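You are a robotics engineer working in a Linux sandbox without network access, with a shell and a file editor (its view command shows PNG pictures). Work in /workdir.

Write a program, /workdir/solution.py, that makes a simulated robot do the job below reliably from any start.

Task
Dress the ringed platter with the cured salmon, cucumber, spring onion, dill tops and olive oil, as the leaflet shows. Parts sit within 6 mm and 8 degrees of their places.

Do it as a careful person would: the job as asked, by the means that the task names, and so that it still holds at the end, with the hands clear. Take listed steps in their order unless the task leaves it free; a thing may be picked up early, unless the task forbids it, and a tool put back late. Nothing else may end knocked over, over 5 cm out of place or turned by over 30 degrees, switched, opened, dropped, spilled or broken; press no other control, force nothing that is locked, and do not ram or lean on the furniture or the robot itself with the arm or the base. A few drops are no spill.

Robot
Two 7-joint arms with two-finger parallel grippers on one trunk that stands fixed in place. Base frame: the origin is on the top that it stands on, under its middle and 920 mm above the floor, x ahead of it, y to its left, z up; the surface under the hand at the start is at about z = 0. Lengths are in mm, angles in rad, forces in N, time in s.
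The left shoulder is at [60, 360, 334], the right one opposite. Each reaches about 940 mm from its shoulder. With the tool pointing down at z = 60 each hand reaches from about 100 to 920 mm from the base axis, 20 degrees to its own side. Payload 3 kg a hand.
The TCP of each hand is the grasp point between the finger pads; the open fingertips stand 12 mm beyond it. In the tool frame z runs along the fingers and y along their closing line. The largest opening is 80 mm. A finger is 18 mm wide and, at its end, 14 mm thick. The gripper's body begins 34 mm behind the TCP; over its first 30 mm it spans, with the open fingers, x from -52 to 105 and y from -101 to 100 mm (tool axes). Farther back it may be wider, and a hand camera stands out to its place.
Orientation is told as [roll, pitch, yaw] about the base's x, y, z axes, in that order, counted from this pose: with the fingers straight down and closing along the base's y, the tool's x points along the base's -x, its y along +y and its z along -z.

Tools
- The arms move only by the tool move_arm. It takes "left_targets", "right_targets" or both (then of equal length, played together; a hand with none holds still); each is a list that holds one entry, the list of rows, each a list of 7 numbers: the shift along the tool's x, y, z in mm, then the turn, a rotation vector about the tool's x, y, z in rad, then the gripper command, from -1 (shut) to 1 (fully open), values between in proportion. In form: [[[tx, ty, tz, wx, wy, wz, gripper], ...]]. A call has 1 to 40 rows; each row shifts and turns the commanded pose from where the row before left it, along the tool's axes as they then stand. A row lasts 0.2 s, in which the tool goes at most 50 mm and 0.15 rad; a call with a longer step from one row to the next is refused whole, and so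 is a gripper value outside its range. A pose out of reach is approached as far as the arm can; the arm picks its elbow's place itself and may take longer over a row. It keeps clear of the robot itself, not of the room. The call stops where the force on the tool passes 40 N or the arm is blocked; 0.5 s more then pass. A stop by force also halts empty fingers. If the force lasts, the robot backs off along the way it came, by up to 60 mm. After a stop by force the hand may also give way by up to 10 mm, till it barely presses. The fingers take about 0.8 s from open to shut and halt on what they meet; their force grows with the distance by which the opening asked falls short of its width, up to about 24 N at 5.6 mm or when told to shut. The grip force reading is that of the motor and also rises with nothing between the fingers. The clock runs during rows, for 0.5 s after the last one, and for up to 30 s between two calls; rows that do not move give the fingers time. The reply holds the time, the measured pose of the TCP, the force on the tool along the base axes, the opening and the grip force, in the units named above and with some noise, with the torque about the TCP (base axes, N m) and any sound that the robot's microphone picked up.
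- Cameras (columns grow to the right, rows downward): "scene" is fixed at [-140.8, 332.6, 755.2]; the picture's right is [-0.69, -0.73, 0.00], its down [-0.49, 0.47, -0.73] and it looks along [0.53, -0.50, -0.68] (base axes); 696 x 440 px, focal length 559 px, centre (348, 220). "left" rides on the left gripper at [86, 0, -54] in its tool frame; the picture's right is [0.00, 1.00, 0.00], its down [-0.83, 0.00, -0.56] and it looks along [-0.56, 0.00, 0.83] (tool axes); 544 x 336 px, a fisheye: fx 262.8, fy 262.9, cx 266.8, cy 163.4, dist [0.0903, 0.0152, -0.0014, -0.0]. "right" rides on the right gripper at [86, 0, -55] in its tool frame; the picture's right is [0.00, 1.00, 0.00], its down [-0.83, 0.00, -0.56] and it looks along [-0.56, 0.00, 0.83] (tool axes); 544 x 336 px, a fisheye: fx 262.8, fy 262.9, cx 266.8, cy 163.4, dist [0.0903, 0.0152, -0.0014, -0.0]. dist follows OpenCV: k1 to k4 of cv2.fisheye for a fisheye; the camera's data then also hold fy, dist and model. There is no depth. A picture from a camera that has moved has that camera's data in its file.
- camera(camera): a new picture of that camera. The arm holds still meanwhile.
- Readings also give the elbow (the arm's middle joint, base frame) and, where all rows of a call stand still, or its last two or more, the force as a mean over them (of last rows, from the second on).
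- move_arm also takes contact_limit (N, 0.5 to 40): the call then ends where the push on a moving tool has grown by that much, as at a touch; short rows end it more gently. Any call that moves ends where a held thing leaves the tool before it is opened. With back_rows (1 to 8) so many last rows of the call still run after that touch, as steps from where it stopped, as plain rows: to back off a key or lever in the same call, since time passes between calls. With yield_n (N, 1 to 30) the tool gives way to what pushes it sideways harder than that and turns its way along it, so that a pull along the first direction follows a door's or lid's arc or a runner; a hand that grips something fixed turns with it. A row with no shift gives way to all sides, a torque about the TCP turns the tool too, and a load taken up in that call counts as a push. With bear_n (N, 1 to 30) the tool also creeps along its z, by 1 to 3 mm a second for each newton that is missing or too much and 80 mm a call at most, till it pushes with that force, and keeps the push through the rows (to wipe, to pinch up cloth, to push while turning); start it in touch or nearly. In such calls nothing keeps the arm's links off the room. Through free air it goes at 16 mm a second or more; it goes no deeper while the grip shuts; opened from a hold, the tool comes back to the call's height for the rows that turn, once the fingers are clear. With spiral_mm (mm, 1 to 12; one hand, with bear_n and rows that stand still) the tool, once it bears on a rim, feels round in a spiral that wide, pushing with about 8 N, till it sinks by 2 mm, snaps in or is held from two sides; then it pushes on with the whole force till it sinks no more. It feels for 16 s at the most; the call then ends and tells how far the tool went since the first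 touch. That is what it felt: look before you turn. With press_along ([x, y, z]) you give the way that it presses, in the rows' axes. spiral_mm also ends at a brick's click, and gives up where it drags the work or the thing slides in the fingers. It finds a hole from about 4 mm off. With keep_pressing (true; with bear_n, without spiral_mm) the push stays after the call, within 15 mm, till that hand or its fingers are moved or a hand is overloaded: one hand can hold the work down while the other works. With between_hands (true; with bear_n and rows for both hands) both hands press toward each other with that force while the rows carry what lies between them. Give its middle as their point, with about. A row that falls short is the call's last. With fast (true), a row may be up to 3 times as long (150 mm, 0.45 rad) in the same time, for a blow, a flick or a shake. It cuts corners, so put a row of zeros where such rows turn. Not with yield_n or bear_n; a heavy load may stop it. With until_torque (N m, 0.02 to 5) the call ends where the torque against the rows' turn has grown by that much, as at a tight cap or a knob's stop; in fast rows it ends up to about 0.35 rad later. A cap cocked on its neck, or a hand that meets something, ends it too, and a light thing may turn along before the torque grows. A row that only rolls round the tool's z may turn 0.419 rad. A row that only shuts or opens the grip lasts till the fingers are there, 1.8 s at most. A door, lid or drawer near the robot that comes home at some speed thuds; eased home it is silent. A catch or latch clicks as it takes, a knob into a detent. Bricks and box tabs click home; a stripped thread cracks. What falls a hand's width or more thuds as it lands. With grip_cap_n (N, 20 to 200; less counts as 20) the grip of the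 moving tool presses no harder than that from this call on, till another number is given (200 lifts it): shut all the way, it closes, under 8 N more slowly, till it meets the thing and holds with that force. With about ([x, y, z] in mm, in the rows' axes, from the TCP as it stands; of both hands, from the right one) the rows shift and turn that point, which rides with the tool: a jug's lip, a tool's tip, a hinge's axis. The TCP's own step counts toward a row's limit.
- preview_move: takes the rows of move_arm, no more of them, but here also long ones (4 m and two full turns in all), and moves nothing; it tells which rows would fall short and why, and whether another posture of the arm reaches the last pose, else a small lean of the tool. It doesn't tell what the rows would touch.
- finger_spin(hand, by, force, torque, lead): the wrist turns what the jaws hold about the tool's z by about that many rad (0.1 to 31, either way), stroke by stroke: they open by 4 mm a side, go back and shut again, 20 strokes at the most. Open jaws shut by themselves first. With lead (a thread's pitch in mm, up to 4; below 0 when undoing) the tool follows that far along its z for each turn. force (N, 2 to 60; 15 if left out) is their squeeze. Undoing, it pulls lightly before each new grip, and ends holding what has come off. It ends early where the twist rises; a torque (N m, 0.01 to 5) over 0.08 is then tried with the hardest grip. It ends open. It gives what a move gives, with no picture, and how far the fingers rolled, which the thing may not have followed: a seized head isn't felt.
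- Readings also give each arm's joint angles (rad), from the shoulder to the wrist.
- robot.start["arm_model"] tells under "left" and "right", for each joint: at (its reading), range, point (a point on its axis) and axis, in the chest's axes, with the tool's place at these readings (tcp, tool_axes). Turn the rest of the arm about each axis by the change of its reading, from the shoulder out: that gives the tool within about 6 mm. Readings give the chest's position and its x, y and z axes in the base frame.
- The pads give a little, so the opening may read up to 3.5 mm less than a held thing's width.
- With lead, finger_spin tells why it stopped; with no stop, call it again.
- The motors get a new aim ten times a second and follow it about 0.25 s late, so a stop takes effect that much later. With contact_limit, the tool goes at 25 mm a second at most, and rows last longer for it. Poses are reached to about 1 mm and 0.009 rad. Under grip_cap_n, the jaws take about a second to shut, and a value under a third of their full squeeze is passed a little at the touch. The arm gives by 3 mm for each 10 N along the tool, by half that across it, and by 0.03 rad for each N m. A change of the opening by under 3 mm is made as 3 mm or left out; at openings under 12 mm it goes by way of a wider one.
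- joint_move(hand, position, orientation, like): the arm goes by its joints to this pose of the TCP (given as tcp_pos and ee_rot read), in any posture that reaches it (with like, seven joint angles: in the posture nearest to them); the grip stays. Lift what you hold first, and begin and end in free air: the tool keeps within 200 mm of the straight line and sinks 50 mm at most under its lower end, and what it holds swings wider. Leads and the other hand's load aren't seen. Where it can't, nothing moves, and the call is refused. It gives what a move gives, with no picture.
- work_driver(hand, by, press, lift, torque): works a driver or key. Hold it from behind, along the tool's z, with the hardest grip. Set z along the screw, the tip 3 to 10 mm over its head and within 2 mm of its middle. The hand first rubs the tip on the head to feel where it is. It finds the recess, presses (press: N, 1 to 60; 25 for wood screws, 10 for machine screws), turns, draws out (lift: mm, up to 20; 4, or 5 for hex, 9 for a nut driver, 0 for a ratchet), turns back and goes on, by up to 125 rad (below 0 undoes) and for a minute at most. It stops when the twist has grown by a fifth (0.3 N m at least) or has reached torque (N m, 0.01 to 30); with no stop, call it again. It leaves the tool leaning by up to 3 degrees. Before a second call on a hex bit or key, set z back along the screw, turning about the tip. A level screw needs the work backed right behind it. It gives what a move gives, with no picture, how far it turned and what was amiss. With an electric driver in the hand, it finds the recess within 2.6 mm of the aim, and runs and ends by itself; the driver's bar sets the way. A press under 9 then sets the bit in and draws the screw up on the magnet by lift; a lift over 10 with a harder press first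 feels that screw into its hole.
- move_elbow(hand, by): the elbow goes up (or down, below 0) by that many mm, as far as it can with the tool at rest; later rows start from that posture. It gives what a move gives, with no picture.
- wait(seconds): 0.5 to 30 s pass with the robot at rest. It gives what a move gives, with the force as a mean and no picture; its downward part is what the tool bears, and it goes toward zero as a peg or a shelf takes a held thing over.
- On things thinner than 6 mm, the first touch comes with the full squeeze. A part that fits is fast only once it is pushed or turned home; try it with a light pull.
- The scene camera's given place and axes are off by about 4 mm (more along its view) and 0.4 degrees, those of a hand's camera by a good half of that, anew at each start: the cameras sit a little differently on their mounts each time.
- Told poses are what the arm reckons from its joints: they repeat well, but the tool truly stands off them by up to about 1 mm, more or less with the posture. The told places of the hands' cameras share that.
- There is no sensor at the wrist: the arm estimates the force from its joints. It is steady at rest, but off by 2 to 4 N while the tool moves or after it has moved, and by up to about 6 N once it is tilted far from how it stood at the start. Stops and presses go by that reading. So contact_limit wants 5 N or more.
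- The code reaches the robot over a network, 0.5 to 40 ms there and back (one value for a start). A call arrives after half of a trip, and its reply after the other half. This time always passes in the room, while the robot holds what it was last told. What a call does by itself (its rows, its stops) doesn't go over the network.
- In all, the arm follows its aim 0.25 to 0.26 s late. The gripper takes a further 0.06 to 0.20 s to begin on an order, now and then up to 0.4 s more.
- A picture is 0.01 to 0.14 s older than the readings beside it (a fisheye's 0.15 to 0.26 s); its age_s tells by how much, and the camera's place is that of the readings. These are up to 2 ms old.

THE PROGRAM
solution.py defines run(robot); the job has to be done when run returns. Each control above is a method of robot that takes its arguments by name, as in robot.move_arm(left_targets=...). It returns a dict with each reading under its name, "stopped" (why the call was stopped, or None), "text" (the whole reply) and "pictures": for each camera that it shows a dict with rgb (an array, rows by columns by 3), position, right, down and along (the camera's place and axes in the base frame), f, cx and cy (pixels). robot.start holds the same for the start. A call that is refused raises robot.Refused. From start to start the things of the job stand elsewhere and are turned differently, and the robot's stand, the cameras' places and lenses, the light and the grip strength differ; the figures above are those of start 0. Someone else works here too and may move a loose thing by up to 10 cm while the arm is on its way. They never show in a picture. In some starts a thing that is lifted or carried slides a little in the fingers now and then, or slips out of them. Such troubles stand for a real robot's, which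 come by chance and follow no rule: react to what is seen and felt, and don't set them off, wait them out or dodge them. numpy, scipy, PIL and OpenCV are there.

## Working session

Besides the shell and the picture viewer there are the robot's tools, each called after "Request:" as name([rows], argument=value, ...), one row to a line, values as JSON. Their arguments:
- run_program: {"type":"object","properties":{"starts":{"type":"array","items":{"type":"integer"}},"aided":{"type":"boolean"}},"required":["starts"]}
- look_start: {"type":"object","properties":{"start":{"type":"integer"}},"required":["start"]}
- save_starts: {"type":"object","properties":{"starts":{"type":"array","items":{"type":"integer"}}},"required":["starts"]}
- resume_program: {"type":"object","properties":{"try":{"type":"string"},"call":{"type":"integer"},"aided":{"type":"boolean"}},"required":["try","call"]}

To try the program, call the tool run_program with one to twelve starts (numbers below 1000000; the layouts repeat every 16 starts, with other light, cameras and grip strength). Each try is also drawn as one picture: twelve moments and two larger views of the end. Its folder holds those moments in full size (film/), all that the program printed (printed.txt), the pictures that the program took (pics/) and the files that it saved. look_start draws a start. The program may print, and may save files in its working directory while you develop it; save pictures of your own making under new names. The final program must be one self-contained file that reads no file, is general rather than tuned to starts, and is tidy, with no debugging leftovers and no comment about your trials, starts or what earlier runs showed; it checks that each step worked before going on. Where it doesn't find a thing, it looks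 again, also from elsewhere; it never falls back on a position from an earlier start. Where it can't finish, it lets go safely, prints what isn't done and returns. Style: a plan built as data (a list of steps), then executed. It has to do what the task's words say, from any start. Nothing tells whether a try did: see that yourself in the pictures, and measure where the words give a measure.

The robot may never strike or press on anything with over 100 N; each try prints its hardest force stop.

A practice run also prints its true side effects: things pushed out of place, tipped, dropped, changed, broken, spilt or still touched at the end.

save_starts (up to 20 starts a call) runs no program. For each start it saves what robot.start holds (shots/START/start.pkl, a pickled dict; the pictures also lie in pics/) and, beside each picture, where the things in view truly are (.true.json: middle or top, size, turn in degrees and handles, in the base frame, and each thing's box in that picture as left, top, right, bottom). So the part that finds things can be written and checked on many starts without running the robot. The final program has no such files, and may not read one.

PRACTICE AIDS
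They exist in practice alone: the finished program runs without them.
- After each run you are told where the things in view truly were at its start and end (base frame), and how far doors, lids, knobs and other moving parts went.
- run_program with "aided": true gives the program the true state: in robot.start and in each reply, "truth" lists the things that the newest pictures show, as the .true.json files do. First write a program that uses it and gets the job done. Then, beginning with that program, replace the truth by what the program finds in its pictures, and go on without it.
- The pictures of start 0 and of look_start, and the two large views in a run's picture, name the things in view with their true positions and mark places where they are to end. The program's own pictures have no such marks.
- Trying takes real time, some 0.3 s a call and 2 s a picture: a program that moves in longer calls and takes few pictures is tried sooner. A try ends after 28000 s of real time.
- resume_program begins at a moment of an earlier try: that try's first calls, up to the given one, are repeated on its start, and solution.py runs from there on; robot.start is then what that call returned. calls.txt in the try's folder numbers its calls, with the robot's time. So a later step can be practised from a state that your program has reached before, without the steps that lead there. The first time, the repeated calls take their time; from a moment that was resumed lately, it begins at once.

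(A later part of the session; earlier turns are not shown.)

```bash
cd /workdir/dev; cat src/00_head.py src/10_geom.py src/20_chain.py src/30_scene.py
```

```text
"""Dress the ringed platter as its leaflet shows.

The hand cameras map the counter and measure each part; a model of the arms and of the counter
chooses the hand, the grasp and the way. Lengths are in mm, angles in rad, poses are 4 x 4
matrices in the base frame.
"""
from collections import namedtuple
from contextlib import suppress
from dataclasses import dataclass, field, replace

import cv2
import numpy as np
from scipy import ndimage
from scipy.optimize import least_squares
from scipy.sparse.csgraph import dijkstra
from scipy.spatial.transform import Rotation

UP = np.array([0.0, 0.0, 1.0])
DOWNWARD = np.diag([-1.0, 1.0, -1.0])
DEG = np.pi / 180


class Setback(Exception):
    """A step did not work out; it may be tried again from a fresh look."""
# ---------------------------------------------------------------- geometry


def norm(v):
    return np.linalg.norm(v, axis=-1)


def unit(v):
    v = np.asarray(v, float)
    return v / np.maximum(norm(v), 1e-9)[..., None]


def angle_between(a, b):
    return np.arccos(np.clip(np.sum(unit(a) * unit(b), axis=-1), -1, 1))


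def heading(angle):
    angle = np.asarray(angle, float)
    return np.stack([np.cos(angle), np.sin(angle), np.zeros_like(angle)], -1)


def circle(radius, height, count):
    return radius * heading(np.arange(count) * 2 * np.pi / count) + height * UP


def turn(axis, angle):
    """Rotation matrices about one unit axis, for an angle or an array of angles."""
    k = np.cross(np.eye(3), axis)
    angle = np.asarray(angle, float)[..., None, None]
    return np.eye(3) + np.sin(angle) * k + (1 - np.cos(angle)) * (k @ k)


def swing(a, b):
    """The least rotation that takes direction a to direction b."""
    axis = np.cross(a, b)
    if norm(axis) < 1e-6:
        axis = np.cross(a, np.eye(3)[np.argmin(np.abs(a))])
    return turn(unit(axis), angle_between(a, b))


def attitude(yaw, lean):
    """The tool's axes: pointing down, then leaning so that its camera rises, then turned."""
    return turn(UP, yaw) @ DOWNWARD @ turn(np.eye(3)[1], lean)


def pose(position=(0, 0, 0), rotation=np.eye(3)):
    position, rotation = np.asarray(position, float), np.asarray(rotation, float)
    result = np.zeros(np.broadcast_shapes(position.shape[:-1], rotation.shape[:-2]) + (4, 4))
    result[..., :3, :3], result[..., :3, 3], result[..., 3, 3] = rotation, position, 1
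    return result


def inverse(frames):
    back = np.swapaxes(frames[..., :3, :3], -1, -2)
    return pose(-(back @ frames[..., :3, 3:])[..., 0], back)


def shifted(frames, by):
    return pose(frames[..., :3, 3] + by, frames[..., :3, :3])


def carried(frames, points):
    """Points (n, 3), given in a frame or in each of many, as points of the base frame."""
    return points @ np.swapaxes(frames[..., :3, :3], -1, -2) + frames[..., None, :3, 3]


def rotation_vector(matrix):
    return Rotation.from_matrix(matrix).as_rotvec()


def rotation_matrix(vector):
    return Rotation.from_rotvec(vector).as_matrix()


def batches(values, size):
    return [values[k:k + size] for k in range(0, len(values), size)]


def beads(capsules):
    """Balls (x, y, z, radius) that fill capsules given as (from, to, radius)."""
    rows = []
    for a, b, radius in capsules:
        count = 2 + int(norm(np.subtract(b, a)) / max(0.7 * radius, 4))
        rows += [(*point, radius) for point in np.linspace(a, b, count)]
    return np.array(rows)


def prism_distance(sideways, upward):
    """Signed distance from a prism, from the signed distances across it and along it."""
    outside = np.hypot(np.maximum(sideways, 0), np.maximum(upward, 0))
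    return outside + np.minimum(np.maximum(sideways, upward), 0)


def rectangle_distance(points, sides):
    return prism_distance(np.abs(points[..., 0]) - sides[0] / 2,
                          np.abs(points[..., 1]) - sides[1] / 2)


def ball_gap(a, radii_a, b, radii_b):
    """The least gap between two sets of balls; a holds one set for each posture."""
    square = (a * a).sum(-1)[..., None] + (b * b).sum(-1)[..., None, :]
    square = square - 2 * a @ np.swapaxes(b, -1, -2)
    return ((np.sqrt(np.maximum(square, 0)) - radii_b).min(-1) - radii_a).min(-1)
# ---------------------------------------------------------------- the robot's body

STRETCHED = np.array([0, 0, 0, 0, 0, np.pi, 0])

# Capsules of each link of the right arm, stretched upward, measured from its shoulder.
LINK_CAPSULES = [
    [((0, 0, -334), (0, 0, -260), 72), ((-95, 40, -334), (-95, -40, -334), 60),
     ((-45, 38, -300), (-45, -38, -300), 55)],
    [((0, 0, -220), (0, 0, -150), 58), ((0, 0, -150), (0, -70, 0), 57),
     ((0, -82, 0), (0, 0, 0), 58)],
    [((0, 0, 0), (0, 82, 0), 58), ((0, 70, 0), (0, 0, 150), 57)],
    [((0, 0, 190), (0, 0, 245), 57), ((0, 0, 245), (82, 60, 316), 56)],
    [((82, 0, 316), (82, -62, 316), 55), ((82, -60, 316), (0, 0, 395), 55)],
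    [((0, 0, 400), (0, 0, 480), 57), ((0, 30, 510), (0, 85, 600), 38),
     ((0, 85, 600), (0, 90, 680), 38), ((0, 80, 700), (0, 0, 700), 50)],
    [((0, 0, 700), (88, 0, 700), 48), ((88, 0, 738), (88, 0, 670), 46)],
    [((88, 0, 660), (88, 0, 620), 45)],
]
# Capsules of the right hand in its tool frame: body, wrist handle, camera, bracket, cable.
HAND_CAPSULES = [
    ((0, -78, -56), (0, 78, -56), 26), ((0, -78, -84), (0, 78, -84), 28),
    ((0, -25, -122), (0, -62, -122), 27), ((88, -6, -58), (88, 6, -58), 19),
    ((30, 0, -104), (76, 0, -72), 16), ((-37, 0, -50), (-37, 0, -100), 16),
]
# Sections of a finger: z in the tool frame, half its width, its thickness.
FINGER_SECTIONS = [(12, 9, 14), (5, 9, 15), (-3, 9, 16), (-11, 10, 22), (-20, 10, 27),
                   (-30, 10, 28)]
FINGER = np.array([(x * half, y * thick, z) for z, half, thick in FINGER_SECTIONS
                   for x in (-1, 0, 1) for y in (0, 0.5, 1)])
MAST = beads([((-85, 0, 0), (-95, 0, 1000), 48), ((-60, 0, 120), (40, 0, 120), 52),
              ((0, 0, 0), (0, 0, 60), 60)])


def finger_points(gap):
    """Points that fill the two fingers, in the tool frame."""
    points = FINGER + [0, gap / 2, 0]
    return np.vstack([points, points * [1, -1, 1]])


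class Chain:
    """Kinematics and bulk of one arm. Methods take many postures or poses at once."""

    def __init__(self, model, chest):
        self.low, self.high = np.array(model["range"]).T
        self.axes, self.points = unit(model["axis"]), np.array(model["point"]) + chest
        self.rest = np.array(model["at"])
        axes = Rotation.from_matrix(np.array(model["tool_axes"]).T).as_matrix()
        links = self.links(STRETCHED)
        self.axes = (links[:7, :3, :3] @ self.axes[..., None])[..., 0].round()
        self.points = carried(links[:7], self.points[:, None])[:, 0]
        self.tool = links[7] @ pose(np.array(model["tcp"]) + chest, axes)
        self.rest = STRETCHED
        self.signs = self.axes.sum(1)
        self.shoulder = self.points[0]
        mirror = np.array([1, -np.sign(self.shoulder[1]), 1, 1])
        groups = [beads(group) * mirror + [*self.shoulder, 0] for group in LINK_CAPSULES]
        self.hand = beads(HAND_CAPSULES) * mirror
        fingers = [((0, -26, 2), (0, 26, 2), 13), ((0, -40, -20), (0, 40, -20), 14)]
        hand = beads(HAND_CAPSULES + fingers) * mirror
        groups.append(np.c_[carried(self.tool, hand[:, :3]), hand[:, 3]])
        self.groups = groups
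        self.owner = np.concatenate([[k] * len(group) for k, group in enumerate(groups)])
        self.radii = np.concatenate(groups)[:, 3]

    def joint(self, k, angle):
        rotation = turn(self.axes[k], angle - self.rest[k])
        return pose(self.points[k] - rotation @ self.points[k], rotation)

    def links(self, q):
        frames = [np.broadcast_to(np.eye(4), q.shape[:-1] + (4, 4))]
        for k in range(7):
            frames.append(frames[-1] @ self.joint(k, q[..., k]))
        return np.stack(frames, -3)

    def tool_pose(self, q):
        return self.links(q)[..., 7, :, :] @ self.tool

    def balls(self, q):
        links = self.links(q)
        return np.concatenate([carried(links[..., min(k, 7), :, :], group[:, :3])
                               for k, group in enumerate(self.groups)], -2)

    def leeway(self, q):
        """How far the joint nearest to an end of its range is from it."""
        return np.minimum(q - self.low, self.high - q).min(-1)

    def own_gap(self, balls):
        """The least gap between links of this arm that can meet."""
        gaps = []
        for near, far in ((self.owner <= 2, self.owner >= 5), (self.owner == 5, self.owner == 8)):
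            gaps.append(ball_gap(balls[..., near, :], self.radii[near],
                                 balls[..., far, :], self.radii[far]))
        return np.minimum(gaps[0], gaps[1] + 15)

    def postures(self, targets):
        """All postures that reach each target, for a range of the last joint's angle.

        Returns the postures and, for each, the number of its target.
        """
        shoulder, elbow, wrist = self.shoulder, self.points[3], self.points[4]
        q7 = np.linspace(self.low[6] + 0.1, self.high[6] - 0.1, 72)
        link6 = targets[:, None] @ inverse(self.tool) @ inverse(self.joint(6, q7))
        seen = carried(inverse(link6), shoulder[None])[..., 0, :] - wrist
        upper, lower = shoulder - elbow, wrist - elbow
        cosine = (upper @ upper + lower @ lower - norm(seen) ** 2) / (2 * norm(upper) * norm(lower))
        q4 = 2 * np.pi - angle_between(upper, lower) - np.arccos(np.clip(cosine, -1, 1))
        wanted = carried(self.joint(3, -q4), shoulder[None])[..., 0, :] - wrist
        ratio = wanted[..., 2] / np.maximum(np.hypot(seen[..., 0], seen[..., 2]), 1e-9)
        reached = (np.abs(cosine) < 0.985) & (np.abs(ratio) < 1)
        found = []
        for bend in (-1, 1):
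            a6 = bend * np.arccos(np.clip(ratio, -1, 1)) - np.arctan2(seen[..., 0], seen[..., 2])
            r6 = turn(self.axes[5], a6)
            bent = (r6 @ seen[..., None])[..., 0]
            a5 = np.arctan2(wanted[..., 1], wanted[..., 0]) - np.arctan2(bent[..., 1], bent[..., 0])
            r = link6[..., :3, :3] @ np.swapaxes(turn(self.axes[3], q4) @ turn(UP, a5) @ r6, -1, -2)
            for way in (-1, 1):
                found.append(np.stack([
                    self.signs[0] * np.arctan2(way * r[..., 1, 2], way * r[..., 0, 2]),
                    way * np.arccos(np.clip(r[..., 2, 2], -1, 1)),
                    self.signs[2] * np.arctan2(way * r[..., 2, 1], -way * r[..., 2, 0]),
                    q4, self.signs[4] * a5, a6 + np.pi, q7 + 0 * q4], -1))
        middle = (self.low + self.high) / 2
        q = (np.stack(found, 2) - middle + np.pi) % (2 * np.pi) - np.pi + middle
        valid = reached[..., None] & (self.leeway(q) > 0.04)
        return q[valid], np.nonzero(valid)[0]

    def follow(self, q, shift, steps):
        """The postures on a straight move of the tool, by the least motion of the joints.

        Returns them as (n, steps + 1, 7), and whether each move stays within reach.
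        """
        start = self.tool_pose(q)
        track, good = [q], np.ones(len(q), bool)
        for k in range(1, steps + 1):
            aim = shifted(start, shift * k / steps)
            for _ in range(3):
                links = self.links(q)
                tool = links[:, 7] @ self.tool
                axes = (links[:, :7, :3, :3] @ self.axes[..., None])[..., 0]
                arms = tool[:, None, :3, 3] - carried(links[:, :7], self.points[:, None])[:, :, 0]
                columns = np.concatenate([np.cross(axes, arms) / 1000, axes], -1)
                twist = np.cross(tool[:, :3, :3], aim[:, :3, :3], axis=1).sum(-1) / 2
                error = np.concatenate([(aim - tool)[:, :3, 3] / 1000, twist], -1)
                square = np.swapaxes(columns, 1, 2) @ columns + 1e-5 * np.eye(6)
                q = q + (columns @ np.linalg.solve(square, error[..., None]))[..., 0]
            rate = np.abs(q - track[-1]).max(-1) * steps / np.maximum(norm(shift), 1)
            good &= (norm(error) < 1e-3) & (self.leeway(q) > 0.04) & (rate < 0.014)
            track.append(q)
        return np.stack(track, 1), good
# ---------------------------------------------------------------- the things on the counter


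@dataclass(frozen=True)
class Kind:
    """A kind of part. All are round; heights run along the axis from the lower end."""
    name: str
    colour: str
    bulk: tuple       # cylinders (from, to, radius) that enclose it
    outline: tuple    # circles (height, radius) that span what the cameras measure
    handle: tuple     # the heights between which the pads may hold it
    width: float      # the opening at which the pads touch it
    squeeze: float    # the grip force that holds it unharmed, N
    stiffness: float  # grip force for each mm that the opening falls short of the width
    rim: tuple = ()   # height, radius and width of a bright band on its top
    crown: tuple = ()  # circles that span its leaves

    @property
    def height(self):
        return self.bulk[-1][1]

    @property
    def radius(self):
        return self.bulk[-1][2]

    @property
    def slender(self):
        return len(self.bulk) > 1


OIL = Kind("olive oil dish", "yellow", ((0, 27, 24.5),), ((17, 21.0), (27, 21.8)),
           (10, 27), 48.0, 14.0, 3.0, rim=(27, 23.2, 2.0))
CUP = Kind("cucumber cup", "green", ((0, 26, 23),), ((0, 22.8), (25.7, 22.8)),
           (8, 26), 46.0, 6.0, 3.5, rim=(25.7, 20.0, 6.0))
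CURL = Kind("cucumber curl", "green", ((0, 27, 22.5),), ((0, 21.5), (25, 21.5)),
            (8, 25), 44.5, 6.0, 3.5)
SALMON = Kind("salmon roll", "red", ((0, 30, 14),), ((0, 13.2), (27, 13.4)),
              (3, 28), 27.5, 5.5, 1.8)
ONION = Kind("spring onion brush", "green", ((0, 48, 6.5), (48, 64, 9)), ((0, 5.6), (41, 5.4)),
             (38, 58), 12.8, 8.0, 3.0, crown=((41, 5.4), (60, 8)))
DILL = Kind("dill top", "green", ((0, 40, 2.5), (40, 52, 9), (52, 72, 15)), ((0, 2.0), (38, 2.0)),
            (52, 66), 33.5, 4.5, 4.0, crown=((38, 2), (58, 13), (67, 10)))


@dataclass(eq=False)
class Part:
    kind: Kind
    foot: np.ndarray
    axis: np.ndarray
    step: tuple = None       # the step of the plan that it fulfils where it is
    inspected: bool = False  # it has been looked at from close by
    failures: int = 0        # how often it could not be taken

    def at(self, height):
        return self.foot + self.axis * height

    @property
    def middle(self):
        return self.at(self.kind.height / 2)

    @property
    def tilt(self):
        return angle_between(self.axis, UP)

    @property
    def frame(self):
        return pose(self.foot, swing(UP, self.axis))

    def moved(self, frame):
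        return Part(self.kind, carried(frame, self.foot[None])[0], frame[:3, :3] @ self.axis)

    def balls(self):
        return beads([(self.at(a + min(r, b - a) / 2), self.at(b - min(r, b - a) / 2), r)
                      for a, b, r in self.kind.bulk])

    def distance(self, points):
        height = (points - self.foot) @ self.axis
        across = norm(points - self.foot - height[..., None] * self.axis)
        return np.min([prism_distance(across - r, np.abs(height - (a + b) / 2) - (b - a) / 2)
                       for a, b, r in self.kind.bulk], 0)


PLATTER_RADIUS, PLATTER_RIM, PLATTER_FLOOR = 115.3, 14.0, 9.0
RING_CIRCLE, RING_RADIUS, RING_TOP = 68.0, 29.0, 12.0
BOARD_TOP, PLATE_TOP = 8.0, 28.0
RACK_SIZE, RACK_FLOOR = np.array([200.0, 44.0, 22.0]), 5.0
RACK_HOLES = np.arange(-80, 81, 32)
LEAFLET_SIZE = np.array([193.0, 420.0, 265.0])
WORK_WIDTH = 400.0
MAP_CORNER, MAP_CELL, MAP_SHAPE = np.array([60.0, -780.0]), 3.0, (250, 440)


def map_points(height):
    cells = MAP_CORNER + MAP_CELL * np.stack(np.indices(MAP_SHAPE), -1)
    return np.dstack([cells, np.full(MAP_SHAPE, float(height))])


def map_lookup(grid, points):
    index = np.moveaxis((points[..., :2] - MAP_CORNER) / MAP_CELL, -1, 0)
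    return ndimage.map_coordinates(grid, index, order=1, mode="nearest")


@dataclass
class Scene:
    """What is known of the counter."""
    platter: np.ndarray = None   # frame under its middle, x toward the ring nearest the leaflet
    platter_radius: float = PLATTER_RADIUS
    leaflet: np.ndarray = None   # frame at the middle of its lower edge, x toward its back
    rack: np.ndarray = None      # frame under its middle, x along it
    boards: np.ndarray = field(  # map of the signed distance from the cutting boards
        default_factory=lambda: np.full(MAP_SHAPE, 200.0))
    bare: np.ndarray = None      # map of how far the bare counter extends round each cell
    unknown: float = 270.0       # the height up to which things may stand that are not mapped yet
    columns: list = field(default_factory=list)
    plates: list = field(default_factory=list)
    parts: list = field(default_factory=list)

    def loose_parts(self, kind=None):
        return [part for part in self.parts if part.step is None and kind in (None, part.kind)]

    def discs(self):
        return [(self.platter[:2, 3], PLATTER_RADIUS, PLATTER_RIM)] + self.plates

    def in_work_area(self, points):
        return np.abs(points[..., 1] - self.platter[1, 3] - 40) < WORK_WIDTH

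    def support(self, points):
        """The height of the surface under each point."""
        height = np.where(map_lookup(self.boards, points) < 0, BOARD_TOP, 0.0)
        on_platter = norm(points[..., :2] - self.platter[:2, 3]) < PLATTER_RADIUS
        return np.where(on_platter, PLATTER_FLOOR, height)

    def leaflet_distance(self, points):
        x, y, z = np.moveaxis(carried(inverse(self.leaflet), points), -1, 0)
        depth, width, height = LEAFLET_SIZE
        off_face = (z * depth - x * height) / np.hypot(depth, height)
        return prism_distance(np.abs(y) - width / 2, np.maximum(off_face, z - height))

    def leaflet_outline(self):
        corners = LEAFLET_SIZE * np.array([(0, -0.5, 0), (0, 0.5, 0), (1, 0.5, 1), (1, -0.5, 1)])
        sides = np.linspace(corners, np.roll(corners, -1, 0), 20, axis=1)
        return carried(self.leaflet, sides.reshape(-1, 3))

    def rack_distance(self, points):
        if self.rack is None:
            return np.full(points.shape[:-1], np.inf)
        across = rectangle_distance(carried(inverse(self.rack), points), RACK_SIZE)
        return prism_distance(across, points[..., 2] - RACK_SIZE[2])

    def column_distance(self, points):
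        """Distance of each point from the columns that carry the robot's shoulders."""
        across = np.min([norm(points[..., :2] - column) for column in self.columns], 0)
        z = points[..., 2]
        return prism_distance(across - np.interp(z, (90, 150), (72, 58)), z - 390)

    def may_hold_part(self, points):
        return self.in_work_area(points) & (self.leaflet_distance(points) > 8)

    def has_room_for(self, part):
        """Whether the part can be where it seems to be: in no other, and above the counter."""
        upper = part.at(0.75 * part.kind.height)[None]
        return (min(part.foot[2], upper[0, 2]) > -5
                and all(other.distance(upper)[0] > 0 for other in self.parts if other is not part))

    def hides(self, points, eye, but=()):
        """Whether a part, the rack or the platter's rings stand between each point and the eye."""
        steps = np.array([0, 2, 5, 9, 14, 20, 27, 35, 44, 54, 65, 77])
        line = points[:, None] + unit(eye - points)[:, None] * steps[:, None]
        hidden = (self.support(points) == PLATTER_FLOOR) & (points[:, 2] < RING_TOP + 1)
        for part in self.parts:
            if part not in but and (norm(points - part.middle) < 120).any():
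                hidden |= (part.distance(line) < 1.5).any(1)
        return hidden | (self.rack_distance(line) < 1).any(1)

    def distance(self, points, but=()):
        """Signed distance of each point from everything known, except the parts in `but`."""
        z = points[..., 2]
        if self.leaflet is None:
            return z - self.unknown
        unseen = prism_distance(WORK_WIDTH + 150 - np.abs(points[..., 1] - self.platter[1, 3]),
                                z - 290)
        result = np.minimum(self.leaflet_distance(points) - 6, unseen)
        low = points[z < 190]
        height = low[:, 2]
        gaps = [height - self.unknown,
                prism_distance(map_lookup(self.boards, low), height - BOARD_TOP)]
        gaps += [prism_distance(norm(low[:, :2] - middle) - radius, height - top)
                 for middle, radius, top in self.discs()]
        gaps = np.min(gaps + [self.rack_distance(low)], 0)
        for part in self.parts:
            if part not in but:
                x, y, _ = part.middle
                near = np.flatnonzero((np.abs(low[:, 0] - x) < 130) & (np.abs(low[:, 1] - y) < 130))
                gaps[near] = np.minimum(gaps[near], part.distance(low[near]))
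        result[z < 190] = np.minimum(result[z < 190], gaps)
        return result
```

```bash
cd /workdir/dev; cat src/60_arm.py
```

```text
# ---------------------------------------------------------------- moving an arm

BODY_MARGIN = 33.0    # what the robot keeps between its own links
ROOM_MARGIN = 18.0    # kept from the things on the counter while travelling
TRAVEL_FLOOR = 50.0   # nothing travels lower than this
TOUCH_FORCE = 5.0
JOINT_WEIGHTS = np.array([1.0, 1.0, 1.0, 1.0, 0.7, 0.7, 0.45])
EASY_POSTURE = np.array([0, -0.3, 0, 2.3, 0, 1.1, 0])


def spill_room(tools, load):
    """By how many more degrees the load may tilt in each tool pose."""
    if load is None or load.kind is not OIL:
        return np.full(tools.shape[:-2], 180.0)
    return 7 - angle_between(tools[..., :3, :3] @ load.axis, UP) / DEG


class Arm:
    """One arm of the robot: its readings, its moves and the checks before them."""

    def __init__(self, robot, side, scene):
        self.robot, self.side, self.scene = robot, side, scene
        self.other = None
        self.load = None   # the part in the fingers, in the tool frame
        self.opening = 80.0       # the opening that frees that part
        self.error = np.zeros(3)  # how far the tool was last seen to stand off its reading
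        self.shunned = []  # tool poses at which a grasp went wrong
        self.claimed = []  # postures that the other arm has to leave free
        start = robot.start
        self.chain = Chain(start["arm_model"][side], np.array(start["chest position"]))
        scene.columns.append(self.chain.shoulder[:2])
        self.read(start)
        self.asked_gap = min(self.gap, 80.0)
        self.lens = Lens(start["pictures"][side])
        self.mount = inverse(self.tool) @ camera_pose(start["pictures"][side])
        self.fixtures = np.vstack([MAST, [*start["pictures"]["scene"]["position"], 25]])
        self.parked = EASY_POSTURE + [0, -0.25, 0, 0, 0, 0.25, 0]
        self.parked[0] = 0.8 * self.chain.signs[0] * np.sign(self.chain.shoulder[1])
        self.random = np.random.default_rng(0)

    def read(self, reply):
        turned = Rotation.from_euler("xyz", reply[f"{self.side}_ee_rot"]).as_matrix()
        self.tool = pose(reply[f"{self.side}_tcp_pos"], turned @ DOWNWARD)
        self.q = np.array(reply[f"{self.side}_joint angles"])
        self.gap = reply[f"{self.side}_finger_gap"]
        self.grip_force = reply[f"{self.side}_grip_force"]
        return reply

    # -- checks

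    def other_balls(self, *postures):
        """The bulk of the rest of the robot, with the other arm in all of the postures."""
        chain = self.other.chain
        return np.vstack([np.c_[chain.balls(q), chain.radii] for q in postures] + [self.fixtures])

    def body_gap(self, q, *other_postures):
        """The least gap between this arm and the rest of the robot, for each posture."""
        chain, rest = self.chain, self.other_balls(*other_postures)
        balls = chain.balls(q)
        moving = chain.owner >= 2
        return np.minimum(chain.own_gap(balls),
                          ball_gap(balls[..., moving, :], chain.radii[moving],
                                   rest[:, :3], rest[:, 3]))

    def column_gap(self, tools):
        hand = self.chain.hand
        return (self.scene.column_distance(carried(tools, hand[:, :3])) - hand[:, 3]).min(-1)

    def link_gap(self, q):
        """The least gap between the links behind the hand and the things on the counter."""
        links = (self.chain.owner >= 3) & (self.chain.owner <= 7)
        gaps = self.scene.distance(self.chain.balls(q)[..., links, :]) - self.chain.radii[links]
        return gaps.min(-1)

    def hand_gaps(self, tools, opening, but=()):
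        """The least gaps of the fingers and of the hand's body, for each tool pose."""
        hand = self.chain.hand
        fingers = self.scene.distance(carried(tools, finger_points(opening)), but)
        body = self.scene.distance(carried(tools, hand[:, :3]), but) - hand[:, 3]
        return fingers.min(-1), body.min(-1)

    def travel_room(self, tools, load, but=()):
        """By how much the hand and its load exceed the room that they need to travel."""
        fingers = beads([((0, -46, 0), (0, 46, 0), 13)])
        balls = np.vstack([self.chain.hand, fingers] + ([load.balls()] if load else []))
        points = carried(tools, balls[:, :3])
        room = np.minimum(self.scene.distance(points, but) - ROOM_MARGIN,
                          points[..., 2] - TRAVEL_FLOOR)
        return (room - balls[:, 3]).min(-1)

    def slack(self, q):
        """By how much each posture exceeds all margins for travelling."""
        tools = self.chain.tool_pose(q)
        return np.stack([self.body_gap(q, self.other.q, *self.other.claimed) - BODY_MARGIN,
                         self.link_gap(q) - ROOM_MARGIN, self.travel_room(tools, self.load),
                         spill_room(tools, self.load)], -1)

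    def ranked_postures(self, tools, costs, near):
        """Postures for the tool poses, the handiest first, in batches of (postures, numbers)."""
        for best in batches(np.argsort(costs)[:min(1000, np.isfinite(costs).sum())], 250):
            q, index = self.chain.postures(tools[best])
            way = norm((q - near) * JOINT_WEIGHTS)
            strain = 0.5 * np.abs(q[:, 2]) + 0.25 * np.abs(q[:, 4])
            strain += 3 * np.maximum(0.35 - self.chain.leeway(q), 0)
            for batch in batches(np.argsort(costs[best[index]] + 0.5 * way + strain)[:4000], 40):
                yield q[batch], best[index[batch]]

    # -- travelling by the joints

    def route(self, goal):
        """Postures that lead to the goal by straight joint moves, or None."""
        floor = np.minimum(self.slack(np.array([self.q, goal])).min(0) - 2, -2)

        def passable(a, b):
            q = np.linspace(a, b, 3 + int(norm((b - a) * JOINT_WEIGHTS) / 0.04))
            path = self.chain.tool_pose(q)[:, :3, 3]
            stray = norm(path - np.linspace(path[0], path[-1], len(path))).max()
            sink = min(path[0, 2], path[-1, 2]) - path[:, 2].min()
            return stray < 150 and sink < 30 and (self.slack(q) > floor).all()

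        if passable(self.q, goal):
            return [goal]
        ends = np.array([self.q, goal])
        outward = unit((self.chain.tool_pose(ends)[:, :3, 3] - self.chain.shoulder) * [1, 1, 0])
        nodes = [ends, EASY_POSTURE[None]]
        for shift in (UP * 120, UP * 60 + outward * 120):
            raised = self.chain.follow(ends, shift, 3)[0][:, 1:]
            nodes.append(np.linspace(raised[0], raised[1], 5).reshape(-1, 7))
        nodes = np.vstack(nodes)
        spread = self.random.uniform(0.05, 0.5, (400, 1)) * self.random.normal(size=(400, 7))
        extra = np.vstack([nodes[2:], self.level_postures(ends),
                           nodes[self.random.integers(len(nodes), size=400)] + spread])
        extra = extra[self.chain.leeway(extra) > 0.08]
        nodes = np.vstack([ends, extra[(self.slack(extra) > 0).all(-1)]])
        lengths = norm((nodes[:, None] - nodes) * JOINT_WEIGHTS)
        costs = lengths + 0.15 * lengths ** 2 + 0.3
        costs[0, 1] = costs[1, 0] = np.inf
        checked = set()
        for _ in range(400):
            total, before = dijkstra(costs, indices=0, return_predecessors=True)
            if np.isinf(total[1]):
                break
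            path = [1]
            while path[0] != 0:
                path.insert(0, before[path[0]])
            for a, b in zip(path, path[1:]):
                if (a, b) not in checked and not passable(nodes[a], nodes[b]):
                    costs[a, b] = costs[b, a] = np.inf
                    break
                checked.add((a, b))
            else:
                return list(nodes[path[1:]])
        return None

    def level_postures(self, ends):
        """Postures above the way between two others, with the tool tilted as at its end."""
        first, last = self.chain.tool_pose(ends)
        share = self.random.uniform(size=(40, 1))
        places = first[:3, 3] + share * (last - first)[:3, 3]
        places += self.random.uniform((0, -40, 10), (90, 40, 80), (40, 3))
        spins = turn(UP, self.random.uniform(-np.pi, np.pi, 40))
        q, index = self.chain.postures(pose(places, spins @ last[:3, :3]))
        between = ends[0] + share[index] * (ends[1] - ends[0])
        return q[np.argsort(norm((q - between) * JOINT_WEIGHTS))[:160:2]]

    def travel(self, goal):
        route = self.route(goal)
        if route is None:
            raise Setback(f"no clear way for the {self.side} arm")
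        for q in route:
            tool = self.chain.tool_pose(q)
            angles = Rotation.from_matrix(tool[:3, :3] @ DOWNWARD).as_euler("xyz")
            try:
                reply = self.robot.joint_move(hand=self.side, position=tool[:3, 3].tolist(),
                                              orientation=angles.tolist(), like=q.tolist())
            except self.robot.Refused as refusal:
                raise Setback(f"the {self.side} arm refused a move: {refusal}") from None
            if self.read(reply)["stopped"]:
                raise Setback(f"the {self.side} arm {reply['stopped']}")

    def travel_to_any(self, tools, costs):
        """Go to the handiest of the tool poses that is clear, and return its number."""
        setback, tries = Setback(f"no clear posture for the {self.side} arm"), 0
        roomy = (self.travel_room(tools, self.load) > 4) & (self.column_gap(tools) > BODY_MARGIN)
        hand, rest = self.chain.hand[::2], self.other_balls(self.other.q, *self.other.claimed)
        for batch in batches(np.flatnonzero(roomy), 500):
            gaps = ball_gap(carried(tools[batch], hand[:, :3]), hand[:, 3], rest[:, :3], rest[:, 3])
            roomy[batch] = gaps > BODY_MARGIN + 6
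        for q, index in self.ranked_postures(tools, np.where(roomy, costs, np.inf), self.q):
            clear = np.flatnonzero((self.slack(q) > 4).all(-1))
            if len(clear):
                try:
                    self.travel(q[clear[0]])
                    return index[clear[0]]
                except Setback as reason:
                    setback, tries = reason, tries + 1
                    if tries == 3:
                        break
        raise setback

    def park(self):
        """Go high up to the arm's own side, unless it is there."""
        if np.abs(self.q - self.parked).max() > 0.2:
            self.travel(self.parked)

    def take_the_floor(self):
        """Get the other arm out of the way."""
        try:
            self.other.park()
        except Setback:
            self.park()
            self.other.park()

    # -- straight moves and the grip

    def rows(self, target, pace):
        """Rows for a straight move from where the tool is, `pace` mm a row at most."""
        change = inverse(self.tool) @ target
        spin = rotation_vector(change[:3, :3])
        count = int(np.clip(np.ceil(max(norm(change[:3, 3]) / pace, norm(spin) / 0.08)), 1, 40))
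        return [[*(rotation_matrix(-spin * k / count) @ change[:3, 3] / count).tolist(),
                 *(spin / count).tolist(), self.asked_gap / 40 - 1] for k in range(count)]

    def play(self, rows, **options):
        return self.read(self.robot.move_arm(**{f"{self.side}_targets": [rows]}, **options))

    def move(self, target, pace=25.0):
        return self.play(self.rows(target, pace))["stopped"]

    def lower(self, target, way, careful):
        """Go to the target against `way`, the last `careful` mm only till a touch.

        Returns by how much the tool stays short of it.
        """
        start = shifted(target, unit(way) * careful)
        for _ in range(2):
            if norm((start - self.tool)[:3, 3]) > 0.4:
                self.move(start)
        stopped = self.play(self.rows(target, 5.0), contact_limit=TOUCH_FORCE)["stopped"]
        if not stopped and norm((target - self.tool)[:3, 3]) > 0.6:
            self.play(self.rows(target, 5.0), contact_limit=TOUCH_FORCE)
        return norm((target - self.tool)[:3, 3])

    def set_gap(self, *gaps):
        gaps = np.clip(gaps, 0, 80).tolist()
        self.asked_gap = gaps[-1]
        self.play([[0, 0, 0, 0, 0, 0, gap / 40 - 1] for gap in gaps])

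    def squeeze(self, kind, width):
        """Close step by step on a part till the grip is as firm as its kind allows."""
        gap = width - 0.5 * kind.squeeze / kind.stiffness
        while gap > min(0.6 * width, width - 3):
            self.set_gap(*([gap] if self.asked_gap - gap > 3.1 else [self.asked_gap + 3.2, gap]))
            if self.grip_force > 0.65 * kind.squeeze:
                return
            gap -= max(0.4, (kind.squeeze - self.grip_force) / kind.stiffness)
        raise Setback(f"the fingers missed the {kind.name}")

    def has_grip(self):
        return self.grip_force > 0.8

    def check_grip(self):
        if not self.has_grip():
            raise Setback("it has slipped out of the fingers")

    # -- looking

    def look(self):
        self.read(self.robot.wait(seconds=0.5))
        picture = self.robot.camera(camera=self.side)["pictures"][self.side]
        own = self.chain.owner <= 5
        bodies = np.vstack([np.c_[self.chain.balls(self.q), self.chain.radii][own],
                            self.other_balls(self.other.q)])
        return View(picture, self.lens, self.tool, self.gap, bodies)

    def look_down(self, eye, bearing):
        """A picture straight down from `eye`, its long side about along the bearing."""
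        options = [(side + off, lean) for side in (-90, 90) for off in (-30, 0, 30)
                   for lean in (38, 25)]
        rotations = np.array([attitude(bearing + yaw * DEG, lean * DEG) for yaw, lean in options])
        costs = np.array([abs(abs(yaw) - 90) / 20 - lean / 10 for yaw, lean in options])
        self.travel_to_any(pose(eye - rotations @ self.mount[:3, 3], rotations), costs)
        return self.look()

    def look_at(self, target, distance, slant, unlike=(), toward=()):
        self.go_to_see(target, distance, slant, unlike, toward)
        return self.look()

    def go_to_see(self, target, distance, slant, unlike, toward):
        """Aim the camera at the target from about that far, and about `slant` off the vertical.

        It looks from another side than the views in `unlike`, and by preference from
        one of the sides in `toward`.
        """
        options = [(heading(side * DEG), step) for side in range(0, 360, 20) for step in range(7)]
        sides, steps = (np.array(column) for column in zip(*options))
        slants = np.interp(steps, (0, 4), (slant, max(slant, 58 * DEG)))[:, None]
        lines = np.sin(slants) * sides + np.cos(slants) * UP
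        eyes = target + lines * (distance * (1 + 0.12 * steps))[:, None]
        costs = 1.2 * steps
        if len(toward):
            costs += 4 * np.min([angle_between(sides, side) for side in toward], 0) ** 2
        for view in unlike:
            costs += 9 * np.maximum(1.3 * slant - angle_between(lines, view.eye - target), 0)
        sight = target + np.linspace(0.3, 1, 12)[:, None] * (eyes - target)[:, None]
        costs += 20 * (self.scene.column_distance(sight).min(-1) < 25)
        hand = self.other.chain.hand
        costs += 6 * (ball_gap(sight, 0, carried(self.other.tool, hand[:, :3]), hand[:, 3]) < 10)
        if self.scene.leaflet is not None:
            costs += 20 * (self.scene.leaflet_distance(sight).min(-1) < 10)
            aimed_at = [part for part in self.scene.parts if norm(part.middle - target) < 20]
            near = target + circle(12, -3, 6)
            costs += [4 * self.scene.hides(near, eye, aimed_at).mean() for eye in eyes]
        turns = [(attitude(yaw * DEG, lean * DEG), abs(lean) / 80)
                 for yaw in range(0, 360, 20) for lean in range(-48, 49, 16)]
        rotations = np.array([rotation for rotation, _ in turns])
        tools = pose(eyes[:, None] - rotations @ self.mount[:3, 3], rotations)
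        spot = self.lens.project(carried(inverse(tools @ self.mount), target[None])[..., 0, :])
        off = norm((spot - self.lens.centre - (0, 5)) / (190, 85))
        costs = costs[:, None] + [cost for _, cost in turns] + off ** 2
        self.travel_to_any(tools[off < 1], costs[off < 1])
```

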